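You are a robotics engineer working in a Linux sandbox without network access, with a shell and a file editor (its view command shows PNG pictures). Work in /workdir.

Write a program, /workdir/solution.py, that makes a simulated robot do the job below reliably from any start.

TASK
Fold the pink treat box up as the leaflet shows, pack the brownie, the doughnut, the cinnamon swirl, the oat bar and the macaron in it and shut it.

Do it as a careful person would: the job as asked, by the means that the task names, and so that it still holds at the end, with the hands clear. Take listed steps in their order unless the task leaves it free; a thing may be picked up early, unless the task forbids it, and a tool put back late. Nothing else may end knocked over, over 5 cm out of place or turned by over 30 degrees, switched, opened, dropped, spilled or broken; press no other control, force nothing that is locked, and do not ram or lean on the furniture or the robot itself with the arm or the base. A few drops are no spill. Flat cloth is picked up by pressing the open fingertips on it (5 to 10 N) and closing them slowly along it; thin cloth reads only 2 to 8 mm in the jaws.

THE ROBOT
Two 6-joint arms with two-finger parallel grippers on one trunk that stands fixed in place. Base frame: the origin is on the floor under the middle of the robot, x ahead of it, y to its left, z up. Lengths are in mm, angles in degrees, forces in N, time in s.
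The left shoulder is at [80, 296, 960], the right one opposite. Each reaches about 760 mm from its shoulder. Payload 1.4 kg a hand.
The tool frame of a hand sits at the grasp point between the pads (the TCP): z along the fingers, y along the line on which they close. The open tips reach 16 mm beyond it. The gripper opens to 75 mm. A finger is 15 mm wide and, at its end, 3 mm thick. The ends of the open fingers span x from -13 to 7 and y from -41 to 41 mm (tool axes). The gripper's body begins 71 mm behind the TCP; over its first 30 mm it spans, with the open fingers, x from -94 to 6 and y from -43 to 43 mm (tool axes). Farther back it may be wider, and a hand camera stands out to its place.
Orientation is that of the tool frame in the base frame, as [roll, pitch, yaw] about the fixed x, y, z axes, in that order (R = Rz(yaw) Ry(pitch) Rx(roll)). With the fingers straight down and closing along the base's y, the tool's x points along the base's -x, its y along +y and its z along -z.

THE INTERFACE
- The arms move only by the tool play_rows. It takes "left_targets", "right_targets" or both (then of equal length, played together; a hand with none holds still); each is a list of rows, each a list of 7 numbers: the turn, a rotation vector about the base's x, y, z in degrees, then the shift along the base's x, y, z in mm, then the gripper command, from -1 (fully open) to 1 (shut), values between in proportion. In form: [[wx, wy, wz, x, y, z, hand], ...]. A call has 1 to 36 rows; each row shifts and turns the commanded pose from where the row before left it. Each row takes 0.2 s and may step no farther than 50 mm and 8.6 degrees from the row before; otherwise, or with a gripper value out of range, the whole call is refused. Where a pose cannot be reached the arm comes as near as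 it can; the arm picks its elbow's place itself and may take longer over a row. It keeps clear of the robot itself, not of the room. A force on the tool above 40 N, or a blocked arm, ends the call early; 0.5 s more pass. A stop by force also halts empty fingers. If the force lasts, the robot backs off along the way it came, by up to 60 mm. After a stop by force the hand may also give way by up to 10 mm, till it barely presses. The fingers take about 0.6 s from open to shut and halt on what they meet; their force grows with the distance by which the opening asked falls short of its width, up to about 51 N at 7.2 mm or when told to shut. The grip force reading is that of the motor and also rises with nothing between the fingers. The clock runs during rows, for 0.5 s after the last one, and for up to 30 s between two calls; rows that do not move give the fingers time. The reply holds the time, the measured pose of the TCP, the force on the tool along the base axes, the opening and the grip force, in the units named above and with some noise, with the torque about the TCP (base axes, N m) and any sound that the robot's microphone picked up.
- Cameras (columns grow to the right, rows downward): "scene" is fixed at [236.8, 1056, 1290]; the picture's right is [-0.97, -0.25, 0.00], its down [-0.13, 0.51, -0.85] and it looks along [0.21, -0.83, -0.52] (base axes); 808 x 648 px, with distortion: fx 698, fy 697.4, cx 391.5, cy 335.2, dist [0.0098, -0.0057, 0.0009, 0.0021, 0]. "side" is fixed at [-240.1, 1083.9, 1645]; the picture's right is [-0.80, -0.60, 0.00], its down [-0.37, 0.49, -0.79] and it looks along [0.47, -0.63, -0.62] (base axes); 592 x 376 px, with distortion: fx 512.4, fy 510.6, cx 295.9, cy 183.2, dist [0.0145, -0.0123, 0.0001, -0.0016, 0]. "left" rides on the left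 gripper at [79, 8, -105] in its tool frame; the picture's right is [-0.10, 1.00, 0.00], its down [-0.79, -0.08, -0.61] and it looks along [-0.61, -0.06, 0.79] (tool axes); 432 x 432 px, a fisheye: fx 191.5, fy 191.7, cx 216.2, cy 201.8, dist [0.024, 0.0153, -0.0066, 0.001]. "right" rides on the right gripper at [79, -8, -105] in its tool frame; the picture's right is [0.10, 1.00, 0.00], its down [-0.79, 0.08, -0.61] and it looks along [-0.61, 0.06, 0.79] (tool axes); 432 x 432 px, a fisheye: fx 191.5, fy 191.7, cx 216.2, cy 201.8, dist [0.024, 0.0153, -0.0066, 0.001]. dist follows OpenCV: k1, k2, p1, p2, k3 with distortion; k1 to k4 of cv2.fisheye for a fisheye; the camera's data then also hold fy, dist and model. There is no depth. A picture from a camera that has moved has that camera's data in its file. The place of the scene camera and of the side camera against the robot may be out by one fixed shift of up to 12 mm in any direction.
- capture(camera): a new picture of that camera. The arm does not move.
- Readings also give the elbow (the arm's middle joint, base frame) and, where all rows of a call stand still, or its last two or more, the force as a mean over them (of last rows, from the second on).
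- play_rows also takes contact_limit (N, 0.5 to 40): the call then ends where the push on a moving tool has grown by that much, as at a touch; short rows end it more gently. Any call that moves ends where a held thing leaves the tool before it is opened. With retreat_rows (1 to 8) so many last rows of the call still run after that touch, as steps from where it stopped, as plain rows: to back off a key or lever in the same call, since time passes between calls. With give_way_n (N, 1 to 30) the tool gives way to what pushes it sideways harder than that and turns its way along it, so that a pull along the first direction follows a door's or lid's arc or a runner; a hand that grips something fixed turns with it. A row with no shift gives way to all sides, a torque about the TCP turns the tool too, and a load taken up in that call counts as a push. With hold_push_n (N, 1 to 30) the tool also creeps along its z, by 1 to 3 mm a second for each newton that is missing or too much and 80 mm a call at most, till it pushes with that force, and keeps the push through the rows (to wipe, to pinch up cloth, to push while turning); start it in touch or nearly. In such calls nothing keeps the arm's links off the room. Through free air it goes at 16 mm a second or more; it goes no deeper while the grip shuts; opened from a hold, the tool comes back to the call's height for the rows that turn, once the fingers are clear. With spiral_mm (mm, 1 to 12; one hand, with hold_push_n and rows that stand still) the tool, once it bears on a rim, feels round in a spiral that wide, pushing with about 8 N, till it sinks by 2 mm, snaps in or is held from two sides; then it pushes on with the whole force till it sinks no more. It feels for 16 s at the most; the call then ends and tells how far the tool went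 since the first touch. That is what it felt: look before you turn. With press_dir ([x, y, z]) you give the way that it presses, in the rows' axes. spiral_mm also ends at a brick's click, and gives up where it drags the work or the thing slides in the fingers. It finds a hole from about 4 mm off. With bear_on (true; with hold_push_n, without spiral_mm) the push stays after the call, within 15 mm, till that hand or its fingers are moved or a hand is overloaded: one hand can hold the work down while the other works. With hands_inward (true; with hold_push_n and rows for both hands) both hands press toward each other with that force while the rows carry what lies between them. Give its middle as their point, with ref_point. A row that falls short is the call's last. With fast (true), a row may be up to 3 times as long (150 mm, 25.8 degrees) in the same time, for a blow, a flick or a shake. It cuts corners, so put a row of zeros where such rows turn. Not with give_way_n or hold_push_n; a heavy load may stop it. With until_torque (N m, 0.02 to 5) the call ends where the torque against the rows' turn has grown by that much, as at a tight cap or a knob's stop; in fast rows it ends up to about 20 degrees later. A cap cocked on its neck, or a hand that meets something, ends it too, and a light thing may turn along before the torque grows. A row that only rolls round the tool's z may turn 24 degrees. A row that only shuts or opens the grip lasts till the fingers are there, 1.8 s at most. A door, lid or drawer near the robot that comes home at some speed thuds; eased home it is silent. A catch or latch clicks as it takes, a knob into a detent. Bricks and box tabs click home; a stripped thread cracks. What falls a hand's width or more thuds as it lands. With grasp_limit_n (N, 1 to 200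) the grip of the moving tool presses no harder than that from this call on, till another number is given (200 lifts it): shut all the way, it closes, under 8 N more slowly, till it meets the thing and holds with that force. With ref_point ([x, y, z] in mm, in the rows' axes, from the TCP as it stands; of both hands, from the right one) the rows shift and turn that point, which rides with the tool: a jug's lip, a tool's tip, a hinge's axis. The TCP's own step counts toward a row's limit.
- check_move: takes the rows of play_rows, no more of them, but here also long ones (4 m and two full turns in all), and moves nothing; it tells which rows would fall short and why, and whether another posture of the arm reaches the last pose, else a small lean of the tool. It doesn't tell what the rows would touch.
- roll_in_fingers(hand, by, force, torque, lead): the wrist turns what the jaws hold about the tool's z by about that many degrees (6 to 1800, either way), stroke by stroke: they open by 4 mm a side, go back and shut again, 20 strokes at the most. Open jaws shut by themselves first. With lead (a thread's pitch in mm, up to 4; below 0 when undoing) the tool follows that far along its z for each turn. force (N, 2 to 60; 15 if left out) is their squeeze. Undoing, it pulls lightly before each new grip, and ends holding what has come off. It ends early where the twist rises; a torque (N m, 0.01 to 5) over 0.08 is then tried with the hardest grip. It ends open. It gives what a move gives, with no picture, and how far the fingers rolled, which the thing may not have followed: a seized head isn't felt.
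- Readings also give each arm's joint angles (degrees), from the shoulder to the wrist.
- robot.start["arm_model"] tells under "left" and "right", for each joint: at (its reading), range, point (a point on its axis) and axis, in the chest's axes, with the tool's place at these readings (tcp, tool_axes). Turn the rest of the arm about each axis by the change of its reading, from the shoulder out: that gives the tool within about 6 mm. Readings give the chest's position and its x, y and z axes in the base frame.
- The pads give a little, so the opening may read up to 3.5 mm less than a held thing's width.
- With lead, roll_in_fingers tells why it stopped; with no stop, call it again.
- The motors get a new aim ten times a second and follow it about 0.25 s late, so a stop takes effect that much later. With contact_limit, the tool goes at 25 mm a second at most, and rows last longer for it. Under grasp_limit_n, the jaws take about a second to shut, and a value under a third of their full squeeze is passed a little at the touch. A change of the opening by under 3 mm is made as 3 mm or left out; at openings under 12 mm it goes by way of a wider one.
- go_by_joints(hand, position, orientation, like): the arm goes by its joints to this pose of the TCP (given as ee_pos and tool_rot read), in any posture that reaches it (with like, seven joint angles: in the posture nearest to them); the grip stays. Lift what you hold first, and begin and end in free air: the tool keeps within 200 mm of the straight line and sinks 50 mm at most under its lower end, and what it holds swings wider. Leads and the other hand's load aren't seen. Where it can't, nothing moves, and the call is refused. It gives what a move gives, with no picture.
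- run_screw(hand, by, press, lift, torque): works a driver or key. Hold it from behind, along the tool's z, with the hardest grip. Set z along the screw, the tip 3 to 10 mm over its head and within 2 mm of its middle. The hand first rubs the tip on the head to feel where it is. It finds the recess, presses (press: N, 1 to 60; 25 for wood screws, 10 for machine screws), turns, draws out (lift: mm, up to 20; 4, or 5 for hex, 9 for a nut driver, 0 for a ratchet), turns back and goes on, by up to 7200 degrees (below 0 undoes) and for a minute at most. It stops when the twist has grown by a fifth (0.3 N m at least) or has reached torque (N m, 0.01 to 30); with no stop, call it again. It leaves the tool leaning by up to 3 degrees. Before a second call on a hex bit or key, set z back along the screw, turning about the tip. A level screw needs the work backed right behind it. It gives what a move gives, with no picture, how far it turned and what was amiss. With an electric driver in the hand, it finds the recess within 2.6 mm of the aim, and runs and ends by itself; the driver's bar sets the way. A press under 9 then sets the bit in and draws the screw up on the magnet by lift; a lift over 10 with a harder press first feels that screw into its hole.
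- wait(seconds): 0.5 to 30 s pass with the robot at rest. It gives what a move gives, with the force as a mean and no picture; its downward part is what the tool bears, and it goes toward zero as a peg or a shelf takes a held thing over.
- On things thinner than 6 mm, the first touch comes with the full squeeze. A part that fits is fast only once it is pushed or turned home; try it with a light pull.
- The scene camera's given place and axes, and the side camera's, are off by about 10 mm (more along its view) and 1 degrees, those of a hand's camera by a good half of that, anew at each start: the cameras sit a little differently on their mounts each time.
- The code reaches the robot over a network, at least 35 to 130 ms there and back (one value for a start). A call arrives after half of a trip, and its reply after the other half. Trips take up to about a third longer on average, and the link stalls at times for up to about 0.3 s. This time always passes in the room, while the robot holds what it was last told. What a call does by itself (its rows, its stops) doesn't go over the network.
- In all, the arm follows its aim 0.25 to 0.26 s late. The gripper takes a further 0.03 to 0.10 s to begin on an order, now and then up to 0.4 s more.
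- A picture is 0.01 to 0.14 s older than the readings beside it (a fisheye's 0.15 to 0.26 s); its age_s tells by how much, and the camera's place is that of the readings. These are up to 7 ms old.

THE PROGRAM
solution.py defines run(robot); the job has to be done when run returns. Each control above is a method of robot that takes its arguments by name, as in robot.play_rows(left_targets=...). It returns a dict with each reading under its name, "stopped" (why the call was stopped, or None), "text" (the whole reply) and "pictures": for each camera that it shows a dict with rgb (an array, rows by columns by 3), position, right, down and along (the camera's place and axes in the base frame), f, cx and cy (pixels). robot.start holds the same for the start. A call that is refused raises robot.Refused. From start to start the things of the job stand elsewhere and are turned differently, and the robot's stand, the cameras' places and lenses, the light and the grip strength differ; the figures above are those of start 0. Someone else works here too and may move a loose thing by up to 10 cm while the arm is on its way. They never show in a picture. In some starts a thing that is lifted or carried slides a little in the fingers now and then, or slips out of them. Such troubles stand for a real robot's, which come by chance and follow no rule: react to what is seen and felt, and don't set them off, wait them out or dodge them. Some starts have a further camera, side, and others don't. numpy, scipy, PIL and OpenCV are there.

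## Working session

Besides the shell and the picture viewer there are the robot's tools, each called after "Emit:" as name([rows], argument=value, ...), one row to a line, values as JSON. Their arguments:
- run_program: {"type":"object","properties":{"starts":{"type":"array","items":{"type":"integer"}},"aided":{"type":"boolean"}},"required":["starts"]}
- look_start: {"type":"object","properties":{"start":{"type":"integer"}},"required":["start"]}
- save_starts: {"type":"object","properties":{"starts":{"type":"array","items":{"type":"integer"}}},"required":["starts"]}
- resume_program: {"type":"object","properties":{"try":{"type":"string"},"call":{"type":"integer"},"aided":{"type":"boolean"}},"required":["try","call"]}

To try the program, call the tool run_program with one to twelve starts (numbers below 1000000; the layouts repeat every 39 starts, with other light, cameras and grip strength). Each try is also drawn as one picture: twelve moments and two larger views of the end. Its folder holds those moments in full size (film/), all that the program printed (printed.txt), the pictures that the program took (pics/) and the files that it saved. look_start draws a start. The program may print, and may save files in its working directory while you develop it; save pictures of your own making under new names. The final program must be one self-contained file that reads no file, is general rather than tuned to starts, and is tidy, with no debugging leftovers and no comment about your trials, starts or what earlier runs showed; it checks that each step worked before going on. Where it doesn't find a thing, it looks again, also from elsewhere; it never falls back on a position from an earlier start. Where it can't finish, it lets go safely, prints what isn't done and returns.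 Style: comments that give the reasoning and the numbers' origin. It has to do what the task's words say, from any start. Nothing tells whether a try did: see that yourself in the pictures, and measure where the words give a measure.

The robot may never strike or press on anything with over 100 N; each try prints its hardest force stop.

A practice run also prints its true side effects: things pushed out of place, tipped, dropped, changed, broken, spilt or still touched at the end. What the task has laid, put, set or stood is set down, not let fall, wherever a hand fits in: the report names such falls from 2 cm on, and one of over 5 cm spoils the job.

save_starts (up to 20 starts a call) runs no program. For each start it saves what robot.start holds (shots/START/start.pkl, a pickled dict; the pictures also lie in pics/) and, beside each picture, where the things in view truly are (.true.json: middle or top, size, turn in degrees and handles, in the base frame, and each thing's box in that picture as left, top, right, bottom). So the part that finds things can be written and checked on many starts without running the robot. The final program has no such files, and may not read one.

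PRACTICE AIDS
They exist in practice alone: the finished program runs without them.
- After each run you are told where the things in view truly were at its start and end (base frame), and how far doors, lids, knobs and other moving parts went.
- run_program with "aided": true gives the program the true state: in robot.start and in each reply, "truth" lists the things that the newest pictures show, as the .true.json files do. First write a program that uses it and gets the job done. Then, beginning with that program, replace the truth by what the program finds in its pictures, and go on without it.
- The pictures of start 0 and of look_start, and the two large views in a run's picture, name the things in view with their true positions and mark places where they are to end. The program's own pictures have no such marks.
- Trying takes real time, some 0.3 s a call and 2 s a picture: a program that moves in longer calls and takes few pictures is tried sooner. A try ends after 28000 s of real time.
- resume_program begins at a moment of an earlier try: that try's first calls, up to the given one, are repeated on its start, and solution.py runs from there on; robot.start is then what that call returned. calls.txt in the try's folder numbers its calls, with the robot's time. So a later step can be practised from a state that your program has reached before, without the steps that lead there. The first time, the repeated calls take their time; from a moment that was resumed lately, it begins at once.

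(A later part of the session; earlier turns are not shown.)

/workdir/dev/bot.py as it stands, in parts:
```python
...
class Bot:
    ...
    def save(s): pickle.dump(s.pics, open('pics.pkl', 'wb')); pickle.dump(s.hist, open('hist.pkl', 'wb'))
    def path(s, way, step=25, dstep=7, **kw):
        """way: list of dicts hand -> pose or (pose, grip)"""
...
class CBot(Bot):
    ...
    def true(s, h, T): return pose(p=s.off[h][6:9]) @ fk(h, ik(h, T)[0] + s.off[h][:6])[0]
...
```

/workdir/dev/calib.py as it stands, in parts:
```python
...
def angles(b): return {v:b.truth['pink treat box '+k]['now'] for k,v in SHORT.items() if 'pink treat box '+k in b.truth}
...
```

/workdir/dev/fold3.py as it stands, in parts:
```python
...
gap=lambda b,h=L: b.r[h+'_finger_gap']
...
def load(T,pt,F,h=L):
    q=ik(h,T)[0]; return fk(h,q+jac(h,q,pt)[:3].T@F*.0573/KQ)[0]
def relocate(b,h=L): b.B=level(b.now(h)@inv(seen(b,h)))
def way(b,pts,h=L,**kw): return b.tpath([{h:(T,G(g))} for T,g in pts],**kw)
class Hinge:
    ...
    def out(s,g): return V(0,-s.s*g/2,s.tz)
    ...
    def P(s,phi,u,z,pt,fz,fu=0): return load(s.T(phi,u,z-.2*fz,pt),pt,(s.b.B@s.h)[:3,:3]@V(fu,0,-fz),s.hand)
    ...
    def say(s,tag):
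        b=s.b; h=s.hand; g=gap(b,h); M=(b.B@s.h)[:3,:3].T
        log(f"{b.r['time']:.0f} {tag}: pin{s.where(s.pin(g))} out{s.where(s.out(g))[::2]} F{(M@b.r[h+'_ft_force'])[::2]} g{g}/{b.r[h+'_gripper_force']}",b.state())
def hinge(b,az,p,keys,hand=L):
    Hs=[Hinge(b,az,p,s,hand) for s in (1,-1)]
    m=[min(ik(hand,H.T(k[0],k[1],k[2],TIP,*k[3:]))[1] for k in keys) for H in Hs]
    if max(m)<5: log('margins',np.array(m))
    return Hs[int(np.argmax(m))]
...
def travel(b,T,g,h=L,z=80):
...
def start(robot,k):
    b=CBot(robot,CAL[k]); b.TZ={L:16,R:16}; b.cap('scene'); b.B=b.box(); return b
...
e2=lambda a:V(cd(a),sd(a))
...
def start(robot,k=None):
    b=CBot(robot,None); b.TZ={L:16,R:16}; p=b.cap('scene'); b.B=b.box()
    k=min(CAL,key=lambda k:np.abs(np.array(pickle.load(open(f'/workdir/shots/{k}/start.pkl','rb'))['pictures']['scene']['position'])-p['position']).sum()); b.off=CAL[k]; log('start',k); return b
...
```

```bash
cd /workdir && cat dev/model.py dev/calib.py; cat solution.py; cat tools/lg.sh tools/last.sh tools/layouts.py
```

```text
from cam import *
from scipy.ndimage import map_coordinates, gaussian_filter1d
def mirror(poly): return [(-x, y) for x, y in poly[::-1]]
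def flip(poly): return [(x, -y) for x, y in poly[::-1]]
def sym(half): return half + mirror(half)
SIDE = [(96.5, -75.7), (150, -75.7), (150, 75.7), (96.5, 75.7)]
EAR = [(99.5, 75.7), (148.5, 75.7), (148.5, 117.5), (139, 136), (99.5, 136)]
WING = [(92, 138), (103.5, 141), (114.6, 150.5), (125.8, 166.5), (137, 189), (137, 256.5), (92, 272.3)]
# name: parent, hinge point, hinge axis, outline (ccw)
PANELS = {
 'B': (None, None, None, sym([(96.5, -79), (96.5, 79)])),
 'RS': ('B', (96.5, 0), -EY, SIDE), 'LS': ('B', (-96.5, 0), EY, mirror(SIDE)),
 'RBE': ('RS', (0, 75.7), EX, EAR), 'LBE': ('LS', (0, 75.7), EX, mirror(EAR)),
 'RFE': ('RS', (0, -75.7), -EX, flip(EAR)), 'LFE': ('LS', (0, -75.7), -EX, flip(mirror(EAR))),
 'FW': ('B', (0, -79), -EX, sym([(98, -132.3), (98, -79)])),
 'WT': ('FW', (0, -132.3), -EX, sym([(93, -139), (93, -132.3)])),
 'IW': ('WT', (0, -139), -EX, sym([(36, -190.5), (38, -193), (68, -193), (70, -190.5), (90.5, -190.5), (93, -139)])),
 'BW': ('B', (0, 79), EX, sym([(96.5, 79), (96.5, 132.2)])),
 'LID': ('BW', (0, 132.2), EX, sym([(92, 132.2), (92, 280)])),
 'RW': ('LID', (92, 0), -EY, WING), 'LW': ('LID', (-92, 0), EY, mirror(WING)),
 'FL': ('LID', (0, 280), EX, sym([(87, 280), (75, 324)])),
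}
SLOT = [(35, -74.5), (35, -70.3), (71, -70.3), (71, -74.5)]
def frames(ang):
    F = {'B': np.eye(4)}
    for n, (par, h, ax, _) in PANELS.items():
        if par:
            R = turn(ax, ang.get(n, 0)); c = V(*h, 1.5)
            F[n] = F[par] @ pose(R, c - R @ c)
    return F
def samples(step=4.):
    out = {}
    for n, (_, _, _, poly) in PANELS.items():
        P, N = [], []
        for pl in [poly] + ([SLOT, mirror(SLOT)] if n == 'B' else []):
            pl = np.array(pl, float)
            for a, b in zip(pl, np.roll(pl, -1, 0)):
                L = np.linalg.norm(b - a); k = int(round(L / step))
                for t in (np.arange(k) + .5) / max(k, 1):
                    P.append(a + t * (b - a)); N.append(V(b[1] - a[1], a[0] - b[0]) / L)
        out[n] = (np.c_[P, np.full(len(P), 1.5)], np.c_[N, np.zeros(len(P))])
    return out
SAMPLES = samples()
def inside(poly, x, y, grow=0):
    pl = np.array(poly, float); pl = pl[np.sort(cv2.convexHull(pl.astype(np.float32), returnPoints=False)[:, 0])]
    e = np.roll(pl, -1, 0) - pl; e /= np.linalg.norm(e, axis=1, keepdims=True)
    return ((x[:, None] - pl[:, 0]) * e[:, 1] - (y[:, None] - pl[:, 1]) * e[:, 0] < grow).all(1)
def hits(F, eye, P, own):
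    """distance from the eye, along the rays to P, of the first other panel"""
    best = np.full(len(P), np.inf); D = P - eye; D /= np.linalg.norm(D, axis=1, keepdims=True)
    for i, n in enumerate(PANELS):
        Ti = inv(F[n]); e = app(Ti, eye); d = D @ Ti[:3, :3].T
        t = ((3 if e[2] > 1.5 else 0) - e[2]) / np.where(np.abs(d[:, 2]) < 1e-9, 1e-9, d[:, 2])
        ok = (t > 0) & (own != i) & inside(PANELS[n][3], e[0] + t * d[:, 0], e[1] + t * d[:, 1])
        best = np.where(ok, np.minimum(best, t), best)
    return best
def visible_edges(ang, eye):
    """own panel index, point and outward normal in flat coordinates, and whether card lies behind"""
    F = frames(ang); own, P, N, W, Wn = [], [], [], [], []
    for i, n in enumerate(PANELS):
        p, nr = SAMPLES[n]; e = app(inv(F[n]), eye)
        p = p + V(0, 0, 1.5 if e[2] > 1.5 else -1.5)
        ok = np.abs(e[2] - 1.5) > .12 * np.linalg.norm(p - e, axis=1)
        p, nr = p[ok], nr[ok]
        own.append(np.full(len(p), i)); P.append(p); N.append(nr); W.append(app(F[n], p)); Wn.append(nr @ F[n][:3, :3].T)
    own, P, N, W, Wn = map(np.concatenate, (own, P, N, W, Wn))
    dist = np.linalg.norm(W - eye, axis=1)
    seen = hits(F, eye, W - 1.5 * Wn, own) > dist - 2
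    behind = hits(F, eye, W + 1.2 * Wn, own) - dist
    return own[seen], P[seen], N[seen], behind[seen]
def place(ang, own, P):
    F = frames(ang); M = np.array([F[n] for n in PANELS])[own]
    return np.einsum('nij,nj->ni', M[:, :3, :3], P) + M[:, :3, 3]
def pinkness(p):
    if 'pink' not in p:
        im = cv2.GaussianBlur(p['rgb'].astype(np.float32), (0, 0), .7) + 2
        u, v, l = np.log(im[..., 0] / im[..., 1]), np.log(im[..., 2] / im[..., 1]), im[..., 0]
        m = (u > .25) & (u < .65) & (np.abs(v) < .18) & (l > 90)
        u0, v0, l0 = (np.median(a[m]) for a in (u, v, l)) if m.sum() > 50 else (.42, 0, 160)
        sg = lambda x: 1 / (1 + np.exp(np.clip(-x, -30, 30)))
        p['pink'] = (sg((u - u0 + .2) / .04) * sg((u0 + .38 - u) / .06) * sg((v - v0 + .2) / .04) * sg((np.log(l / l0) + .85) / .1)).astype(np.float32)
        p['soft'] = im / l0
    return p['pink']
def sample(im, uv): return cv2.remap(im, uv[..., 0].astype(np.float32), uv[..., 1].astype(np.float32), cv2.INTER_LINEAR)
def usable(p):
    if 'ok' not in p:
        h, w = p['rgb'].shape[:2]; m = np.zeros((h, w), np.float32); m[4:-4, 4:-4] = 1
        if p['model'] == 'fisheye':
            y, x = np.mgrid[:h, :w]; m[np.hypot(x - p['cx'], y - p['cy']) > 217] = 0
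            g = p['r'][p['cam'] + '_finger_gap'] / 2; CT = inv(cam_pose(p)) @ p['meas'][p['cam']]
            k = np.zeros((h, w), np.uint8)
            for s in (-1, 1):
                pts = [(7, s * g, 16), (7, s * (g + 4), 16), (7, s * g, -60), (7, s * (g + 24), -50), (7, s * (g + 24), -70),(-90,s*g,-70)]
                cv2.fillConvexPoly(k, cv2.convexHull(project(p, app(CT, pts)).astype(np.int32)), 1)
            k[290:, 120:340] = 1
            m[cv2.dilate(k, np.ones((19, 19))) > 0] = 0
        p['ok'] = m
    return p['ok']
def match(p, CB, ang, reach):
    own, P, N, behind = visible_edges(ang, inv(CB)[:3, 3])
    k = np.isinf(behind); own, P, N = own[k], P[k], N[k]
    f = lambda Q: project(p, app(CB, place(ang, own, Q)))
    uv = f(P); t = f(P + np.cross(EZ, N) * .5) - uv; n = np.c_[t[:, 1], -t[:, 0]]
    n *= (np.sign(((f(P + N * .5) - uv) * n).sum(1)) / (np.linalg.norm(n, axis=1) + 1e-9))[:, None]
    k = (sample(usable(p), uv[None])[0] > .99) & (app(CB, place(ang, own, P))[:, 2] > 5)
    own, P, uv, n = own[k], P[k], uv[k], n[k]
    if len(P) == 0: return own, P, uv, n, np.zeros(0)
    s = np.arange(-reach - 3, reach + 3.01, .5); line = uv[:, None] + s[None, :, None] * n[:, None]
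    pk = sample(pinkness(p), line); col = sample(p['soft'], line)
    col = np.concatenate([col * .5, 1.5 * (col[..., :1] - col[..., 1:2])], -1)
    g = np.linalg.norm(col[:, 7:-5] - col[:, 5:-7], axis=2); s = s[6:-6]
    drop = np.clip(np.minimum(pk[:, :-12], pk[:, 2:-10]) - np.minimum(pk[:, 9:-3], pk[:, 11:-1]), 0, 1)
    j = (np.sqrt(g) * drop * np.exp(-.5 * (s / reach) ** 2)).argmax(1); r = np.arange(len(j)); good = drop[r, j]
    for _ in range(3):
        j = np.clip(j, 1, len(s) - 2); j = j + np.stack([g[r, j - 1], g[r, j], g[r, j + 1]]).argmax(0) - 1
    j = np.clip(j, 1, len(s) - 2); a, b, c = g[r, j - 1], g[r, j], g[r, j + 1]
    off = s[j] + .5 * np.clip(.5 * (a - c) / np.minimum(a - 2 * b + c, -1e-6), -1, 1)
    return own, P, uv + off[:, None] * n, n, (good > .3) * 1.
def twist(x): return pose(Rot.from_rotvec(np.radians(x[:3])).as_matrix(), x[3:6])
def fit_camera(p, CB, ang, reaches=(25, 18, 12, 8, 5, 3, 3)):
    x = np.zeros(6); sig = V(4, 4, 4, 15, 15, 15)
    for reach in reaches:
        own, P, tg, n, w0 = match(p, twist(x) @ CB, ang, reach); W = app(CB, place(ang, own, P))
        res = lambda x: ((project(p, app(twist(x), W)) - tg) * n).sum(1)
        for it in range(5):
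            r = res(x); J = np.stack([(res(x + 1e-2 * e) - r) / 1e-2 for e in np.eye(6)], 1)
            sc = max(.5, reach / (2 + it)); w = w0 / (1 + (r / sc) ** 2) ** 2 / sc ** 2
            x = x - np.linalg.solve(J.T @ (J * w[:, None]) + np.diag(sig ** -2.), J.T @ (w * r) + x / sig ** 2)
    r = res(x)
    return twist(x) @ CB, (own, P, tg, n, w0, r)
def draw(p, CB, ang, z=2, m=None):
    im = cv2.resize(p['rgb'], None, fx=z, fy=z, interpolation=cv2.INTER_CUBIC)
    own, P, N, behind = visible_edges(ang, inv(CB)[:3, 3]); W = app(CB, place(ang, own, P))
    for (u, v), b, w in zip(project(p, W), behind, W):
        if w[2] > 0 and abs(u) < 3000 and abs(v) < 3000: cv2.circle(im, (int(((u + .5) * z - .5) * 16), int(((v + .5) * z - .5) * 16)), 14, (0, 0, 255) if np.isinf(b) else (0, 255, 255), -1, cv2.LINE_AA, 4)
    return im
from model import *
from bot import *
from scipy.optimize import least_squares
def solve_cal(h, pics):
    D=[]
    for p in pics:
        B=true_box(p); CB,m=fit_camera(p,inv(cam_pose(p))@B,{})
        D.append((ik(h,p['meas'][h])[0],B@inv(CB),inv(p['meas'][h])@cam_pose(p)))
    def res(x):
        o=[]
        for q,C,M in D:
            Cp=pose(p=x[6:9])@fk(h,q+x[:6])[0]@pose(p=x[9:12])@M@twist(np.r_[x[12:15],0,0,0])
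            o+=[*(rotvec(C[:3,:3]@Cp[:3,:3].T)/.3),*(C[:3,3]-Cp[:3,3])]
        return np.r_[o,x/V(1,1,1,3,3,3,8,8,8,5,5,5,.5,.5,.5)]
    r=least_squares(res,np.zeros(15),loss='soft_l1')
    return r.x, r.fun[:-15].reshape(-1,6), np.sqrt(np.diag(np.linalg.inv(r.jac.T@r.jac)))
def mount(b,p):
    h=p['cam']; x=b.off[h]
    return pose(p=x[9:12])@inv(p['meas'][h])@cam_pose(p)@twist(np.r_[x[12:15],0,0,0])
def angles(b): return {v:b.truth['pink treat box '+k]['now'] for k,v in SHORT.items() if 'pink treat box '+k in b.truth}
def seen(b,h='left'):
    """tool pose in the blank's frame, from the hand camera"""
    p=b.cap(h); M=mount(b,p)
    CB,m=fit_camera(p,inv(b.now(h)@M)@b.box(),angles(b),(8,5,3,3))
    return inv(M@CB)
def level(T,z=740): return pose(turn(EZ,np.degrees(np.arctan2(T[1,0],T[0,0]))),V(T[0,3],T[1,3],z))
def calibrate(robot,both=True):
    b=Bot(robot); C=pose(p=b.box()[:3,3])
    for yaw,lean,tw,p in [(0,0,0,(-20,30,150)),(80,0,0,(0,-40,110)),(80,30,0,(40,40,80)),(0,30,90,(0,120,80)),(0,30,-90,(0,-50,80)),(-80,25,180,(-20,60,90)),(-90,25,0,(60,80,80)),(-90,0,0,(0,20,50))]:
        b.go('left',C@at(ori(yaw,lean,tw),p),step=40); b.take(robot.wait(seconds=.5)); b.cap('left')
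    if not both:
        c,e,s=solve_cal('left',b.pics); log('CAL',c.round(2).tolist(),np.abs(e).max(0)); b.__class__=CBot; b.off={'left':c,'right':np.zeros(15)}; return b
    b.go('left',at(ori(0),(330,420,950)),step=40); home=b.cmd['right']
    for yaw,lean,tw,p in [(50,0,0,(-40,-230,130)),(110,0,0,(0,-220,110)),(60,25,60,(0,-120,110)),(100,25,0,(30,-190,90)),(10,25,130,(-70,-130,90)),(60,35,60,(-40,-40,40))]:
        b.go('right',C@at(ori(yaw,lean,tw),p),step=40); b.take(robot.wait(seconds=.5)); b.cap('right')
    b.go('right',home,step=40); cal={}
    for h in MOUNT:
        cal[h],e,s=solve_cal(h,[p for p in b.pics if p['cam']==h]); log(h,cal[h].round(2).tolist(),np.abs(e).max(0))
    b.__class__=CBot; b.off=cal
    return b
import sys; sys.path.insert(0,'/workdir/dev')
from pack import *
def run(robot):
    b=start(robot); b.strict=1; relocate(b)
    H=hinge(b,-90,(-10,-79),[(0,0,100),(0,0,15,-25)]); r=14
    way(b,[(H.T(0,-15,110,H.pin(75)),75)])
    H=hinge(b,-90,(-20,-79),[(0,0,100),(0,0,15,-25)]); A=angles(b); iw=A['IW']+A['WT']
    spot=lambda fw,iw: V(0,1.5)+60*e2(fw)+r*e2(fw+iw)+1.5*e2(fw+iw-90)
    way(b,[(H.T(0,25,110,H.pin(26)),26)]); relocate(b); p=H.pin(26)-V(0,H.s,0)
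    way(b,[(H.T(0,*(spot(A['FW'],iw)+(2,4)),p),26)])
    for k in np.linspace(0,1,6):
        fw=A['FW']+(90-A['FW'])*k
        way(b,[(H.P(0,*spot(fw,iw+11*k),p,1+6*k,-2.5*k),26)]*2,step=6); H.say(f'arc {fw:.0f}')
    u=H.where(p)[0]; relocate(b); u=H.where(p)[0]; log(u)
    for z,f in ((57,11),(54,14),(51,16),(48,16),(45,16)):
        way(b,[(H.P(0,u,z,H.pin(-u+4)-V(0,H.s,0),f,-2.5),-u+4)]*5,step=6); H.say(f'press {z}')
    for z,g in ((40,17),(35,16),(30,15),(25,14),(20,12),(15,11),(10,10)):
        way(b,[(H.P(0,1.5,z,H.out(g),16),g)]*5,step=6); H.say(f'wipe {z}')
    b.cap('scene'); b.save()
#!/bin/bash
cd /workdir; d=$(ls -d runs/* | tail -1); tail -5 $d/printed.txt; cat $d/log.txt | sed -E "s/ (${1:-FW|IW|LFE|RFE})=[0-9]+//g; s/pin\[[^]]*\] //" | cut -c1-200
#!/bin/bash
# print log of last run; montage of the last N pictures matching filter: last.sh N width filter
cd /workdir; d=$(ls -d runs/* | tail -1); cut -c1-220 $d/log.txt | uniq -w 8; tail -5 $d/printed.txt; n=${1:-1}; python3 tools/mont.py out/a.png $(( n>4 ? 4 : n )) ${2:-640} $(ls $d/pics/*${3:-scene}*.png | tail -$n) 2>/dev/null
import json,glob,sys
sys.path.insert(0,'/workdir/dev')
from model import *
def things(s):
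    th={}
    for f in glob.glob(f'/workdir/shots/{s}/pics/*.true.json'):
        for t in json.load(open(f))['things']: th[t['name']]=t
    return th
if __name__=='__main__':
  OUT=np.concatenate([SAMPLES[n][0] for n in PANELS]); o=[]
  for s in range(39):
    th=things(s); bd=th.get('serving board')
    if not bd: o.append(f'{s}:?'); continue
    D=inv(pose(turn(EZ,bd['yaw']),bd['centre'])); r=[]
    for yaw in (-15,0,15):
        for y in range(400,-100,-5):
            P=np.abs(app(D@pose(turn(EZ,yaw),(390,y,740)),OUT)[:,:2])-np.array(bd['size'][:2])/2
            if np.linalg.norm(np.maximum(P,0),axis=1).min()<20: break
        r.append(y+5)
    o.append(f"{s}:{r}")
  print(' '.join(o))
```

```bash
cd /workdir && for r in 059_start33 060_start33 061_start33 064_start33 084_start33; do echo == $r; cat runs/$r/log.txt | sed -E "s/ (LBE|RBE)=[0-9]+//g" | cut -c1-190; done
```

```text
== 059_start33
start 33
== roll
297 grip: pin[-8.4  0.  75.2] out[33.1 37.9] F[0.4 0.7] g54.8/17.0 box 392,283,742,0,t0 FW=47 IW=87 LFE=89 RFE=89 LS=79 RS=80
298 carry 56: pin[-23.3  -0.2  65.8] out[26.8 41.8] F[ 1.4 -0.1] g54.6/16.4 box 392,284,742,0,t0 FW=55 WT=1 IW=94 LFE=89 RFE=89 LS=79 RS=80
300 carry 63: pin[-33.6   0.7  52.7] out[21.4 44.3] F[ 1.5 -0.3] g54.6/16.9 box 392,288,742,0,t0 FW=61 WT=2 IW=104 LFE=89 RFE=89 LS=79 RS=80
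301 carry 72: pin[-44.1   0.4  46. ] out[11.5 47.9] F[1.1 2. ] g54.6/16.5 box 391,290,741,0,t0 FW=72 WT=2 IW=103 LFE=105 RFE=103 LS=80 RS=81
302 carry 80: pin[-51.9   1.   41. ] out[ 3.  50.3] F[1.  3.6] g54.6/17.2 box 392,291,741,0,t0 FW=80 WT=2 IW=103 LFE=117 RFE=114 LS=84 RS=84
303 carry 84: pin[-56.7   0.8  36.6] out[-2.4 48.3] F[ 0.3 15.6] g54.6/17.0 box 392,291,741,0,t0 FW=84 WT=2 IW=103 LFE=124 RFE=121 LS=87 RS=86
304 carry 90: pin[-61.2   1.   36. ] out[-7.1 49.2] F[ 3.1 10.1] g54.6/16.9 box 392,291,741,0,t0 FW=89 WT=2 IW=100 LFE=110 RFE=103 LS=84 RS=83
305 carry 90: pin[-62.4   1.1  42.2] out[-6.9 48. ] F[2.2 8. ] g54.8/17.8 box 392,291,741,0,t0 FW=88 WT=2 IW=94 LFE=90 RFE=89 LS=79 RS=80
306 carry 90: pin[-61.7   1.7  51.5] out[-6.1 46.6] F[1.  7.9] g54.8/18.2 box 392,295,742,0,t0 FW=81 IW=92 LFE=89 RFE=89 LS=79 RS=80
306 there: pin[-45.6  -0.8  51.5] out[10.  46.6] F[1.  7.9] g54.8/18.2 box 392,295,742,0,t0 FW=81 IW=92 LFE=89 RFE=89 LS=79 RS=80
308 tilt 178: pin[-57.1   0.1  44.6] out[-1.4 47.4] F[1.9 8.1] g54.8/18.4 box 393,298,741,0,t0 FW=90 WT=-0 IW=92 LFE=90 RFE=90 LS=79 RS=80
309 tilt 190: pin[-57.5   0.8  34. ] out[-3.5 47.1] F[3.4 9.8] g54.6/17.4 box 394,302,741,0,t0 FW=91 WT=4 IW=98 LFE=91 RFE=91 LS=80 RS=80
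311 tilt 200: pin[-52.5   0.8  25.5] out[-2.3 47.4] F[2.  9.3] g53.8/16.5 box 394,303,741,0,t0 FW=91 WT=5 IW=100 LFE=91 RFE=91 LS=80 RS=80
313 down 40: pin[-44.3   0.3  31.7] out[ 9.3 43.7] F[-1.5 12.4] g54.0/17.3 box 394,302,754,0,t9 FW=89 WT=4 IW=102 LFE=89 RFE=89 LS=80 RS=80 BW=-2
314 down 35: pin[-39.5   0.5  37.2] out[15.4 40. ] F[ 2.4 14.8] g54.0/17.9 box 394,298,768,0,t20 FW=89 WT=3 IW=103 LFE=90 RFE=90 LS=80 RS=80 BW=-2
STOP stopped in row 2 (left hand): the held thing left the tool; the commanded pose i
box 394,341,743,0,t1 FW=61 WT=-2 IW=60 LFE=80 RFE=88 LS=76 RS=80 BW=-1
== 060_start33
start 33
310 down 42: pin[-61.    4.1  33.4] out[-5.8 32.2] F[1.8 7.5] g54.2/7.8 box 397,306,741,-1,t0 FW=90 IW=103 LFE=90 RFE=90 LS=80 RS=80
312 down 35: pin[-62.3   6.5  26.3] out[-7.4 24.5] F[1.3 5.6] g54.0/6.0 box 399,308,742,-1,t0 FW=90 WT=2 IW=105 LFE=90 RFE=90 LS=80 RS=80
313 down 28: pin[-61.6   7.7  18.8] out[-7.8 16.9] F[1.7 4.9] g52.9/6.4 box 399,308,742,-1,t0 FW=90 WT=3 IW=106 LFE=90 RFE=90 LS=81 RS=81 BW=-0
315 down 21: pin[-60.5   8.7  12.2] out[-7.6 10.2] F[1.6 5.9] g51.9/6.3 box 400,309,743,-1,t1 FW=90 WT=4 IW=108 LFE=90 RFE=90 LS=81 RS=81 BW=-1
316 down 15: pin[-58.1   9.7   5.8] out[-6.6  3.6] F[-0.1  5.2] g50.6/6.2 box 400,309,744,-1,t2 FW=90 WT=4 IW=109 LFE=90 RFE=90 LS=81 RS=81 BW=-2
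318 down 12: pin[-58.2   9.6   3.6] out[-7.1  1.4] F[0.4 8.1] g50.2/9.5 box 400,309,744,-1,t2 FW=90 WT=5 IW=110 LFE=90 RFE=90 LS=82 RS=82 BW=-2
320 shut 40: pin[-54.8   8.    5.8] out[-5.   3.6] F[-0.6 -0.4] g48.9/50.7 box 399,307,745,-1,t2 FW=89 WT=2 IW=113 LFE=90 RFE=90 LS=82 RS=82 BW=-2
322 shut 30: pin[-48.7   7.8   6.2] out[0.8 4. ] F[-0.4  0.9] g48.5/47.6 box 399,301,746,-1,t2 FW=89 WT=2 IW=114 LFE=89 RFE=89 LS=82 RS=82 BW=-2
323 shut 20: pin[-43.9   9.    7.1] out[5.3 5. ] F[0.1 0.2] g48.3/46.7 box 400,297,747,-1,t2 FW=89 WT=2 IW=114 LFE=89 RFE=89 LS=83 RS=83 BW=-2
325 shut 10: pin[-38.6   8.9   7.1] out[10.2  5.2] F[ 0.  -0.4] g47.9/55.4 box 400,292,747,-1,t2 FW=88 WT=0 IW=116 LFE=89 RFE=89 LS=83 RS=83 BW=-2
327 cant -13 [-0.1 -0.8  0. ]: pin[-37.    7.8  12.2] out[10.6 10.1] F[-0.9  6.9] g46.6/47.9 box 404,291,751,-1,t4 FW=88 WT=-1 IW=118 LFE=89 RFE=89 LS=84 RS=84 BW=-2
328 cant -16 [-0.2 -0.8  0. ]: pin[-36.9   6.9  12.8] out[10.4 10.8] F[-0.6  6. ] g46.4/47.0 box 404,291,750,-2,t4 FW=88 WT=-1 IW=119 LFE=89 RFE=89 LS=84 RS=84 BW=-2
330 cant -18 [-0.4 -2.1  0. ]: pin[-36.9   6.8  14. ] out[10.2 12.3] F[-0.3 15.3] g46.2/45.8 box 405,291,751,-1,t4 FW=88 WT=-1 IW=119 LFE=89 RFE=89 LS=84 RS=84 BW=-2
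STOP stopped in row 4 (left hand): the arm was blocked; the commanded pose is now the
box 405,291,752,-2,t5 FW=87 WT=-1 IW=120 LFE=89 RFE=89 LS=84 RS=84 BW=-2
== 061_start33
start 33
310 down 46: pin[-56.2   1.3  37.7] out[-1.  37.2] F[ 2.1 11. ] g54.2/21.9 box 395,301,742,-1,t0 FW=90 WT=-4 IW=102 LFE=90 RFE=90 LS=79 RS=80
312 down 41: pin[-55.6   1.3  34.4] out[-1.3 33.8] F[ 2.5 11.9] g53.3/21.9 box 395,302,742,-1,t0 FW=90 WT=-4 IW=106 LFE=90 RFE=90 LS=80 RS=80
315 down 36: pin[-54.8   1.5  28.2] out[-1.5 27.7] F[ 3.1 10. ] g52.3/18.9 box 396,302,742,-1,t0 FW=90 WT=-1 IW=110 LFE=90 RFE=90 LS=81 RS=81 BW=-1
316 down 30: pin[-52.7   1.6  22.4] out[-1.3 22. ] F[ 3.1 10.6] g50.4/19.4 box 396,302,742,-1,t1 FW=90 WT=3 IW=112 LFE=90 RFE=90 LS=82 RS=82 BW=-1
318 down 24: pin[-49.8   1.5  15.6] out[-1.6 15.1] F[ 2.6 11.2] g47.2/20.7 box 396,302,742,-1,t1 FW=90 WT=8 IW=116 LFE=90 RFE=90 LS=83 RS=83 BW=-1
320 down 18: pin[-46.4   1.8  10.4] out[-1.7  9.9] F[1.8 9.9] g43.7/19.4 box 396,302,743,-1,t1 FW=90 WT=12 IW=119 LFE=90 RFE=90 LS=84 RS=84 BW=-1
323 down 14: pin[-43.3   3.2   5.1] out[-3.4  4.6] F[4.1 7.8] g38.9/19.8 box 397,304,744,-1,t2 FW=90 WT=18 IW=122 LFE=90 RFE=90 LS=85 RS=85 BW=-2
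324 shut 32: pin[-42.6   7.3   6.7] out[-5.7  5.4] F[-0.4  0.1] g35.9/30.9 box 402,309,750,-1,t5 FW=90 WT=18 IW=126 LFE=90 RFE=90 LS=86 RS=86 BW=-2
326 shut 24: pin[-38.2   8.1   6.7] out[-2.1  5.4] F[-1.2 -0.1] g35.1/51.9 box 403,305,750,-1,t5 FW=90 WT=16 IW=128 LFE=90 RFE=90 LS=86 RS=86 BW=-2
328 shut 17: pin[-34.7   8.7   6.9] out[1.4 5.7] F[-0.6  0.4] g35.1/50.7 box 403,301,751,-1,t5 FW=90 WT=15 IW=129 LFE=90 RFE=90 LS=86 RS=86 BW=-2
329 shut 10: pin[-30.6   9.3   7. ] out[5.2 5.8] F[-0.5 -0.3] g34.9/50.2 box 404,297,751,-1,t5 FW=90 WT=14 IW=130 LFE=90 RFE=90 LS=86 RS=86 BW=-2
331 cant -13 [-0.  0.  0.]: pin[-18.6   7.6   9. ] out[-5.   8.5] F[-0.2 -0.2] g12.6/12.9 box 406,305,746,-1,t2 FW=91 WT=51 IW=124 LFE=90 RFE=90 LS=87 RS=87 BW=-2
332 cant -16 [-0. -0.  0.]: pin[-18.6   8.7   8.2] out[-6.3  7.7] F[-1.2  0.4] g11.3/6.1 box 408,307,744,-1,t1 FW=90 WT=55 IW=122 LFE=90 RFE=90 LS=88 RS=88 BW=-1
STOP stopped in row 4 (left hand): the held thing left the tool; the commanded pose i
box 408,307,744,-1,t1 FW=90 WT=56 IW=121 LFE=90 RFE=90 LS=88 RS=88
== 064_start33
start 33
334 now: pin[-9.7 -5.9  9.2] out[2.4 8.7] F[0.2 1.7] g11.1/4.4 box 408,307,744,-1,t1 FW=90 WT=56 IW=121 LFE=90 RFE=90 LS=88 RS=88
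336 f 0: pin[-10.2   1.1  10.4] out[ 1.7 10.3] F[-0.1 -0.1] g10.9/3.6 box 415,308,745,-1,t1 FW=90 WT=57 IW=121 LFE=90 RFE=90 LS=88 RS=88 BW=0
338 f 8: pin[-9.8 -0.2  7.6] out[2.1 7.5] F[0.  6.5] g10.9/3.1 box 414,309,743,-1,t1 FW=90 WT=57 IW=120 LFE=90 RFE=90 LS=88 RS=88
339 f 16: pin[-10.3  -1.5   6.7] out[1.4 6.7] F[-0.1 13.6] g10.7/1.9 box 414,309,742,-1,t0 FW=90 WT=58 IW=120 LFE=90 RFE=90 LS=88 RS=88
340 f 22: pin[-10.3  -2.9   5.8] out[1.2 5.7] F[-0.  20.2] g10.5/1.0 box 414,309,742,-1,t0 FW=90 WT=59 IW=119 LFE=90 RFE=90 LS=88 RS=88
342 fu 2: pin[-9.  -2.6  6.2] out[2.5 6.2] F[-0.7 20.5] g10.5/0.5 box 414,309,742,-1,t0 FW=90 WT=62 IW=117 LFE=90 RFE=90 LS=88 RS=88
345 fu 4: pin[-7.1 -3.4  6.1] out[4.4 6.1] F[-2.4 21.3] g10.5/0.1 box 414,309,742,-1,t0 FW=90 WT=65 IW=114 LFE=90 RFE=90 LS=88 RS=88
347 fu 6: pin[-4.6 -2.6  5.7] out[6.9 5.9] F[-2.9 19.3] g10.5/0.2 box 414,308,742,-1,t0 FW=90 WT=67 IW=113 LFE=90 RFE=90 LS=88 RS=88
352 hold: pin[-4.3 -2.5  5.5] out[7.2 5.7] F[-3.7 18.9] g10.5/0.1 box 413,308,742,0,t0 FW=90 WT=69 IW=111 LFE=90 RFE=90 LS=88 RS=88
358 hold: pin[-4.1 -2.6  5.3] out[7.2 5.5] F[-3.8 18.9] g10.3/0.0 box 413,307,742,0,t0 FW=90 WT=71 IW=109 LFE=90 RFE=90 LS=88 RS=88
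360 24 fu 3: pin[-5.7 -3.2  4.6] out[5.6 4.8] F[-2.  19.7] g10.3/0.0 box 413,307,742,0,t0 FW=90 WT=78 IW=102 LFE=90 RFE=90 LS=89 RS=89
363 24 fu 0: pin[-7.2 -3.6  4.7] out[4.3 4.7] F[-0.1 18.2] g10.5/0.1 box 413,307,742,0,t0 FW=90 WT=80 IW=100 LFE=90 RFE=90 LS=89 RS=89
  ! heard : click, click
365 24 fu 3: pin[-5.5 -2.5  4.6] out[5.8 4.8] F[-2.3 19. ] g10.3/0.0 box 413,307,742,0,t0 FW=90 WT=80 IW=99 LFE=90 RFE=90 LS=89 RS=89
368 24 fu 0: pin[-7.9 -3.7  3.9] out[3.6 4. ] F[-0.2 19.9] g10.5/0.9 box 413,307,742,0,t0 FW=90 WT=80 IW=99 LFE=90 RFE=90 LS=89 RS=89
370 f 26: pin[-5.5 -3.7  4.5] out[5.8 4.6] F[-2.  21.7] g10.3/0.1 box 413,307,742,0,t0 FW=90 WT=80 IW=99 LFE=90 RFE=90 LS=89 RS=89
372 f 28: pin[-5.6 -5.   3.8] out[5.7 3.9] F[-1.  23.4] g10.3/0.1 box 413,307,742,0,t0 FW=90 WT=81 IW=99 LFE=90 RFE=90 LS=89 RS=89
374 f 30: pin[-5.6 -5.   3.5] out[5.7 3.6] F[-1.2 23.7] g10.3/0.1 box 413,307,742,0,t0 FW=90 WT=81 IW=99 LFE=90 RFE=90 LS=89 RS=89
STOP stopped in row 8 (left hand): the arm was blocked (hand on something outside); t
377 f 32: pin[-6.  -2.2  6.5] out[5.5 6.6] F[0.4 9.3] g10.5/0.2 box 413,307,742,0,t0 FW=90 WT=81 IW=99 LFE=90 RFE=90 LS=89 RS=89
379 open: pin[-13.7  -4.1  11.3] out[ 7.7 11.4] F[ 0.1 -0.5] g20.4/0.0 box 410,308,742,-1,t0 FW=90 WT=80 IW=99 LFE=90 RFE=90 LS=89 RS=89
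== 084_start33
start 33
294 arc 49: pin[30.6  1.9 59.5] out[58.3 59.4] F[0.6 1.6] g26.7/0.0 box 391,281,742,0,t0 FW=47 WT=2 IW=86 LFE=89 RFE=89 LS=79 RS=80
295 arc 57: pin[22.   2.4 60.4] out[49.7 60.1] F[ 1.9 -0.9] g26.7/0.1 box 392,287,742,0,t0 FW=46 WT=2 IW=89 LFE=89 RFE=89 LS=79 RS=80
296 arc 66: pin[10.6  1.1 62.1] out[38.3 61.9] F[ 1.5 -0.5] g26.7/0.0 box 391,296,742,-1,t0 FW=46 WT=2 IW=90 LFE=89 RFE=89 LS=79 RS=80
298 arc 74: pin[ 1.6  1.4 62.9] out[29.3 62.5] F[0.5 0. ] g26.7/0.1 box 391,303,742,-1,t0 FW=47 WT=2 IW=91 LFE=89 RFE=89 LS=79 RS=80
299 arc 82: pin[-9.6  1.6 61.3] out[18.1 60.6] F[ 1.1 -0.1] g26.7/0.0 box 392,311,742,-1,t0 FW=47 WT=2 IW=97 LFE=89 RFE=89 LS=79 RS=80
300 arc 90: pin[-19.1   2.   59.9] out[ 8.6 59.2] F[1.9 1.6] g26.7/0.1 box 392,311,742,-1,t0 FW=54 WT=3 IW=104 LFE=89 RFE=89 LS=79 RS=80
14.450611470532035
302 press 57: pin[ 9.5  3.2 55.5] out[10.5 55.5] F[2.4 8.4] g0.0/18.8 box 392,316,742,-1,t0 FW=49 WT=4 IW=109 LFE=90 RFE=90 LS=79 RS=80
304 press 54: pin[12.4  3.1 53.4] out[13.4 53.4] F[ 4.8 15.1] g0.0/18.8 box 392,316,742,-1,t0 FW=46 WT=4 IW=110 LFE=86 RFE=85 LS=80 RS=80
306 press 51: pin[18.   3.4 49.8] out[19.  49.8] F[ 6.4 14.8] g0.0/18.6 box 392,316,742,-1,t0 FW=39 WT=4 IW=112 LFE=78 RFE=77 LS=82 RS=83
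307 press 48: pin[ 5.7  4.4 42.1] out[ 6.7 42. ] F[1.7 3.4] g0.0/18.8 box 392,339,742,0,t0 FW=26 WT=4 IW=119 LFE=80 RFE=80 LS=81 RS=81
309 press 45: pin[ 5.2  4.5 39.3] out[ 6.2 39.2] F[0.2 3.9] g0.0/18.1 box 392,339,742,0,t0 FW=25 WT=4 IW=124 LFE=83 RFE=83 LS=80 RS=81
310 wipe 40: pin[-15.6   6.   33.4] out[ 2.2 33.2] F[2.1 2.2] g16.8/0.0 box 394,359,742,0,t0 FW=23 WT=5 IW=135 LFE=86 RFE=86 LS=79 RS=80
312 wipe 35: pin[-15.5   6.   29.2] out[ 2.3 29. ] F[1.2 3.9] g16.8/0.1 box 394,359,742,0,t0 FW=21 WT=6 IW=142 LFE=86 RFE=86 LS=79 RS=80
314 wipe 30: pin[-12.1   6.   23.7] out[ 2.8 23.6] F[0.5 3.5] g13.9/0.0 box 394,360,742,0,t0 FW=13 WT=6 IW=144 LFE=86 RFE=86 LS=79 RS=80
315 wipe 25: pin[-12.1   6.   19.2] out[ 2.8 19.1] F[-0.2  2.4] g13.9/0.0 box 395,367,742,0,t0 WT=5 IW=135 LFE=86 RFE=86 LS=79 RS=80
317 wipe 20: pin[-10.7   5.8  14.5] out[ 1.  14.4] F[0.1 5.2] g10.7/0.1 box 395,367,742,0,t0 WT=5 IW=144 LFE=86 RFE=86 LS=79 RS=80
318 wipe 15: pin[-13.3   5.7   9.5] out[-1.5  9.2] F[-0.1  7.1] g10.9/0.2 box 395,367,742,0,t0 WT=7 IW=155 LFE=86 RFE=86 LS=79 RS=80
320 wipe 10: pin[-13.2   5.3   7.7] out[-1.3  7.4] F[-0.6 10.9] g10.9/0.1 box 395,367,742,0,t0 WT=12 IW=155 LFE=86 RFE=86 LS=79 RS=80
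```

```bash
cd /workdir && for r in 047_start1 057_start33; do echo == $r; cat runs/$r/log.txt | sed -E "s/ (LBE|RBE)=[0-9]+//g" | cut -c1-190; done; ls runs | tail -45 | tr '\n' ' '; python3 -c "
import json
d=json.load(open('shots/33/pics/000_scene.true.json'))
for t in d['things']: print(t)
" | cut -c1-330
```

```text
== 047_start1
279.8 pin: l p[382.  248.5 755.8] e[ -6.7 -14.3  15.5] r[-4.9  2.7  1.5] F[-1.1  1.4 21.4] g0.0 | box 381,231,741,2,t0 FW=0 LFE=77 RFE=79 LS=80 RS=80 
margins [  2.4 -19.6]
288 under: pin[78.1 -0.2 28.3] out[78.9 27.8] F[5.5 1.8] g0.0/44.3 box 381,231,741,2,t0 FW=2 WT=12 IW=46 RFE=79 LS=80 RS=80
290 arc: pin[  0.3   0.5 100.1] out[ 1.2 99.5] F[4.5 0.9] g0.0/44.4 box 381,231,741,2,t0 FW=70 WT=9 IW=36 RFE=84 LS=76 RS=77
292 roll 135 -15,90: pin[-15.4   0.7  95.1] out[-14.6  94.6] F[4.7 3.3] g0.0/44.4 box 381,231,741,2,t0 FW=75 WT=11 IW=43 RFE=86 LS=76 RS=77
293 roll 155 -22,77: pin[-28.    1.9  85.1] out[-8.5 77.1] F[3.3 3.8] g20.1/0.5 box 381,231,741,2,t0 FW=84 WT=13 IW=48 LFE=88 RFE=88 RS=77
294 roll 175 -26,64: pin[-38.8   3.2  74.5] out[20.6 60.2] F[-1.3  4.9] g60.1/0.6 box 381,231,741,2,t0 FW=90 WT=10 IW=64 LFE=90 RFE=90 RS=77
296 roll 195 -27,51: pin[-39.6   3.8  63.7] out[31.5 59.9] F[2.5 7. ] g70.2/0.6 box 381,231,741,2,t0 FW=89 WT=8 IW=82 LFE=90 RFE=90 RS=78
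299 press 174: pin[-39.7  -1.5  53.4] out[26.7 53.7] F[-0.6  7.7] g65.4/0.8 box 381,231,741,2,t0 FW=89 WT=9 IW=94 LFE=90 RFE=90 RS=80
302 press 190: pin[-36.3  -1.2  44.1] out[30.2 44.9] F[-1.9  9.6] g65.5/1.5 box 381,231,741,2,t0 FW=90 WT=12 IW=104 LFE=90 RFE=90 RS=81
305 press 205: pin[-30.8   0.7  36.8] out[31.  37.8] F[-1.1 10.3] g60.8/1.5 box 381,231,741,2,t0 FW=90 WT=17 IW=111 LFE=90 RFE=90 RS=83
308 press 219: pin[-24.9   1.6  29.9] out[32.2 31.3] F[-2.8 10.2] g56.1/1.2 box 381,231,741,2,t0 FW=89 WT=26 IW=114 LFE=90 RFE=90 RS=85
311 press 233: pin[-19.1   2.   24.8] out[31.4 25.5] F[-5.   7.1] g49.5/2.4 box 381,230,741,2,t0 FW=90 WT=35 IW=117 LFE=90 RFE=90 RS=86
314 shut 28: pin[-24.3   0.8  24.4] out[ 4.5 24.4] F[3.7 2.7] g27.8/2.3 box 381,228,741,2,t0 FW=90 WT=29 IW=123 LFE=90 RFE=90 RS=86
316 shut 18: pin[-14.4   2.3  22.6] out[ 5.4 22.7] F[-0.7  6.2] g18.8/6.3 box 381,228,741,2,t0 FW=90 WT=40 IW=123 LFE=90 RFE=90 RS=87
319 shut 8: pin[-4.8  1.6 21.1] out[ 4.6 21.3] F[-0.9  3.8] g8.4/35.6 box 381,228,741,2,t0 FW=90 WT=57 IW=122 LFE=90 RFE=90 RS=88
320 shut 0: pin[-4.   2.5 21. ] out[ 5.2 21.1] F[-2.1  5.4] g8.2/35.1 box 381,228,741,2,t0 FW=90 WT=58 IW=121 LFE=90 RFE=90 RS=88
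323 off: pin[-26.9  -2.2  70.1] out[25.2 61.3] F[-0.9 -9.6] g51.8/14.6 box 377,224,744,1,t2 FW=69 WT=12 IW=93 LFE=85 RFE=85 RS=81 BW=2
== 057_start33
start 33
275 pin: pin[-15.1   1.8   1. ] out[60.8  3.4] F[ 0.8 15.2] g75.0/0.1 box 391,279,741,0,t0 FW=33 WT=1 IW=84 LFE=89 RFE=89 LS=79 RS=80
277 push 51: pin[-13.4   2.5   1.5] out[44.7 12.8] F[ 2.3 17.6] g58.2/0.0 box 391,279,741,0,t0 FW=50 WT=1 IW=84 LFE=89 RFE=89 LS=79 RS=80
279 push 74: pin[-11.5   2.7   1.5] out[33.7 19.5] F[ 2.8 13.7] g47.7/0.0 box 391,280,741,0,t0 FW=70 WT=1 IW=84 LFE=89 RFE=89 LS=79 RS=80
281 push 96: pin[-10.9   3.    1.5] out[21.6 22.6] F[ 3.9 13.3] g37.8/0.1 box 391,280,741,0,t0 FW=90 WT=1 IW=84 LFE=90 RFE=90 LS=79 RS=80
289 rest: pin[-15.4   0.2  14.7] out[60.4 14.9] F[-0.5 -1.7] g74.8/0.1 box 391,281,742,0,t0 FW=49 IW=84 LFE=89 RFE=89 LS=79 RS=80
== roll
11.320115889454627 78.47106529844882
293 on 0.33: pin[-5.8  0.4 72.5] out[70.  72.8] F[1.8 0.6] g74.8/0.1 box 391,281,741,0,t0 FW=54 IW=98 LFE=89 LS=79 RS=80
295 on 0.66: pin[-24.1   0.   65.1] out[51.7 65.1] F[1.3 0.9] g74.8/0.0 box 391,286,742,0,t0 FW=63 IW=104 LFE=93 LS=79 RS=80
296 on 1: pin[-42.1  -0.1  57.6] out[33.7 57.9] F[1.1 1.2] g74.8/0.0 box 391,286,741,0,t0 FW=79 IW=102 LFE=116 LS=83 RS=83
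299 press 184: pin[-38.    1.7  52.2] out[11.1 52.6] F[0.3 5.6] g48.1/1.4 box 391,281,741,-1,t0 FW=85 WT=3 IW=103 LFE=127 LS=89 RS=88
301 press 192: pin[-39.3   1.3  49. ] out[ 9.6 48.8] F[-1. 10.] g47.9/0.2 box 391,281,741,-1,t0 FW=89 WT=3 IW=103 LFE=132 LS=92 RS=91
303 press 196: pin[-39.1   1.   48.5] out[ 8.9 48.3] F[-0.4 17.6] g47.0/12.6 box 391,281,741,0,t0 FW=89 WT=1 IW=105 LFE=131 LS=92 RS=92
305 press 197: pin[-38.9   1.   48.4] out[ 9.1 48.2] F[-0.6 15.7] g47.0/12.3 box 391,281,741,0,t0 FW=89 WT=1 IW=105 LFE=130 LS=92 RS=92
307 press 197: pin[-38.5   1.   48.4] out[ 9.3 48.2] F[-1.5 17.4] g46.8/11.6 box 391,281,741,0,t0 FW=88 WT=1 IW=105 LFE=130 LS=92 RS=92
310 press 198: pin[-38.1   1.1  48.2] out[ 9.7 48.1] F[-1.3 16.3] g46.8/11.1 box 391,281,741,0,t0 FW=88 WT=1 IW=106 LFE=129 LS=92 RS=92
312 press 198: pin[-37.6   1.   48. ] out[10.  47.9] F[-1.5 17.1] g46.6/10.5 box 391,281,741,0,t0 FW=88 WT=1 IW=106 LFE=128 LS=92 RS=92
314 press 199: pin[-37.3   1.1  47.9] out[10.3 47.8] F[-1.9 16.5] g46.6/10.6 box 391,281,741,0,t0 FW=88 WT=1 IW=106 LFE=128 LS=92 RS=92
316 press 199: pin[-37.2   1.2  47.8] out[10.4 47.8] F[-1.3 17.1] g46.6/10.7 box 391,281,741,0,t0 FW=88 WT=1 IW=106 LFE=127 LS=92 RS=92
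318 press 199: pin[-37.1   1.2  47.7] out[10.5 47.7] F[-1.2 16.5] g46.6/10.0 box 391,281,741,0,t0 FW=88 WT=1 IW=107 LFE=126 LS=92 RS=92
STOP stopped in row 2 (left hand): the force on the tool passed its limit at 48 N (th
box 387,294,741,-1,t0 FW=89 WT=2 IW=105 LFE=126 LS=92 RS=92
046_start1 047_start1 048_start1 049_start1 050_start1 050_start16 050_start33 050_start4 051_start1 052_start1 053_start1 054_start1 055_start1 055_start33 055_start4 056_start33 057_start33 058_start33 059_start33 060_start33 061_start33 062_start33 063_start33 064_start33 065_start33 066_start33 067_start33 068_start33 069_start33 070_start33 071_start33 072_start33 073_start33 074_start33 075_start33 076_start33 077_start33 078_start33 079_start33 080_start33 081_start33 082_start33 083_start1 083_start4 084_start33 {'name': 'pink treat box', 'centre': [400.0, 278.0, 741.0], 'size': [193.0, 158.0, 3.0], 'yaw': 7.0, 'tilt': 0, 'foot_top_z': [740.0, 743.0], 'box': [200, 334, 387, 424]}
{'name': 'brownie', 'centre': [222.0, -67.0, 766.0], 'size': [50.0, 50.0, 28.0], 'yaw': -76.0, 'tilt': 0, 'foot_top_z': [752.0, 780.0], 'box': [483, 261, 517, 290]}
{'name': 'pink treat box inside', 'top': [400.0, 280.0, 743.0], 'size': [166.0, 121.0], 'yaw': 7.0}
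{'name': 'doughnut', 'centre': [305.0, -51.0, 763.0], 'size': [52.0, 52.0, 23.0], 'yaw': -80.0, 'tilt': 3, 'foot_top_z': [750.0, 776.0], 'box': [431, 261, 463, 283]}
{'name': 'cinnamon swirl', 'centre': [389.0, -36.0, 763.0], 'size': [54.0, 54.0, 22.0], 'yaw': -40.0, 'tilt': 0, 'foot_top_z': [752.0, 774.0], 'box': [380, 258, 409, 278]}
{'name': 'oat bar', 'centre': [263.0, -164.0, 763.0], 'size': [75.0, 40.0, 22.0], 'yaw': 7.0, 'tilt': 0, 'foot_top_z': [752.0, 774.0], 'box': [467, 238, 513, 263]}
{'name': 'macaron', 'centre': [381.0, -142.0, 764.0], 'size': [43.0, 43.0, 24.0], 'yaw': -80.0, 'tilt': 0, 'foot_top_z': [752.0, 776.0], 'box': [407, 233, 433, 253]}
{'name': 'pink treat box left front ear', 'centre': [292.0, 158.0, 741.0], 'handles': [[305.0, 137.0, 741.0]], 'moves': 'turns', 'axis': [-0.99, -0.13, 0.0], 'pivot': [287.0, 187.0, 741.0], 'now': -0.0, 'shut_open': [90.0, 0.0], 'box': [388, 334, 429, 360]}
{'name': 'pink treat box wall top', 'centre': [418.0, 143.0, 741.0], 'moves': 'turns', 'axis': [-0.99, -0.13, 0.0], 'pivot': [417.0, 147.0, 741.0], 'now': -0.0, 'shut_open': [90.0, 0.0], 'box': [270, 314, 395, 334]}
{'name': 'pink treat box front wall', 'centre': [414.0, 173.0, 741.0], 'moves': 'turns', 'axis': [-0.99, -0.13, 0.0], 'pivot': [410.0, 199.0, 741.0], 'now': -0.0, 'shut_open': [90.0, 0.0], 'box': [253, 316, 397, 354]}
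{'name': 'pink treat box inner wall', 'centre': [421.0, 114.0, 741.0], 'handles': [[424.0, 96.0, 741.0]], 'moves': 'turns', 'axis': [-0.99, -0.13, 0.0], 'pivot': [418.0, 140.0, 741.0], 'now': -0.0, 'shut_open': [90.0, 0.0], 'box': [271, 299, 401, 332]}
{'name': 'pink treat box left side', 'centre': [278.0, 262.0, 741.0], 'moves': 'turns', 'axis': [-0.13, 0.99, 0.0], 'pivot': [305.0, 266.0, 741.0], 'now': 0.0, 'shut_open': [90.0, 0.0], 'box': [355, 354, 425, 430]}
{'name': 'serving board', 'centre': [313.0, -106.0, 746.0], 'size': [190.0, 250.0, 12.0], 'yaw': -80.0, 'tilt': 0, 'foot_top_z': [740.0, 752.0], 'box': [368, 237, 528, 301]}
{'name': 'pink treat box right front ear', 'centre': [536.0, 189.0, 741.0], 'handles': [[534.0, 166.0, 741.0]], 'moves': 'turns', 'axis': [-0.99, -0.13, 0.0], 'pivot': [533.0, 219.0, 741.0], 'now': -0.0, 'shut_open': [90.0, 0.0], 'box': [219, 312, 266, 335]}
{'name': 'pink treat box left back ear', 'centre': [265.0, 366.0, 741.0], 'handles': [[272.0, 390.0, 741.0]], 'moves': 'turns', 'axis': [0.99, 0.13, 0.0], 'pivot': [268.0, 337.0, 741.0], 'now': 0.0, 'shut_open': [90.0, 0.0], 'box': [342, 421, 397, 461]}
{'name': 'pink treat box back wall', 'centre': [387.0, 383.0, 741.0], 'moves': 'turns', 'axis': [0.99, 0.13, 0.0], 'pivot': [390.0, 356.0, 741.0], 'now': -0.0, 'shut_open': [90.0, 0.0], 'box': [179, 397, 354, 453]}
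```

```bash
cd /workdir && cat > solution.py <<'E'
import sys; sys.path.insert(0,'/workdir/dev')
from pack import *
def run(robot):
    b=start(robot); b.strict=1; relocate(b)
    H=hinge(b,-90,(-53,-79),[(0,0,100),(0,0,15,-25)]); log('== roll')
    def T(fw,ab,phi,g=55,up=0,f=0,du=0):
        u,z=60*e2(fw)+(du,1.5)+53*e2(ab)
        return H.P(phi,u,z,V(0,H.s*g/2,H.tz-6+up),f)
    A=angles(b); fw=A['FW']; ab=fw+A['WT']+A['IW']; ph=ab-183
    travel(b,T(fw,ab,ph,up=30),75,L,110); relocate(b)
    way(b,[(T(fw,ab,ph),75)]+[(T(fw,ab,ph),0)]*5,step=10,grasp_limit_n=20); H.say('grip'); b.cap(L)
    for x in (((fw+63)/2,(ab+163)/2,(ph-15)/2,0,-2),(63,163,-15,0,-5),(72,172,-5,1,-8),(80,180,2,4,-9),(86,184,4,12,-10),(90,182,2,14,-13),(90,180,0,14,-13)):
        way(b,[(T(*x[:3],f=x[3],du=x[4]),0)],step=6,dstep=5); H.say(f'carry {x[0]:.0f}')
    relocate(b); H.say('there')
    for z in (46,40,34,28,22,16,11,7,4):
        g=min(gap(b),np.sqrt(54.6**2-min(50,54-z)**2)+3)
        way(b,[(H.P(0,1,z,H.out(g),12),0)]*5,step=4,dstep=4,grasp_limit_n=20); H.say(f'down {z}')
    for i in range(6):
        g=gap(b)
        if g<12: break
        way(b,[(H.P(0,1,5,H.out(g-4),10),10)]*6,step=6,grasp_limit_n=25+5*i); H.say(f'shut {g:.0f}')
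    b.cap('scene'); b.save()
E
```

```text
(no output)
```

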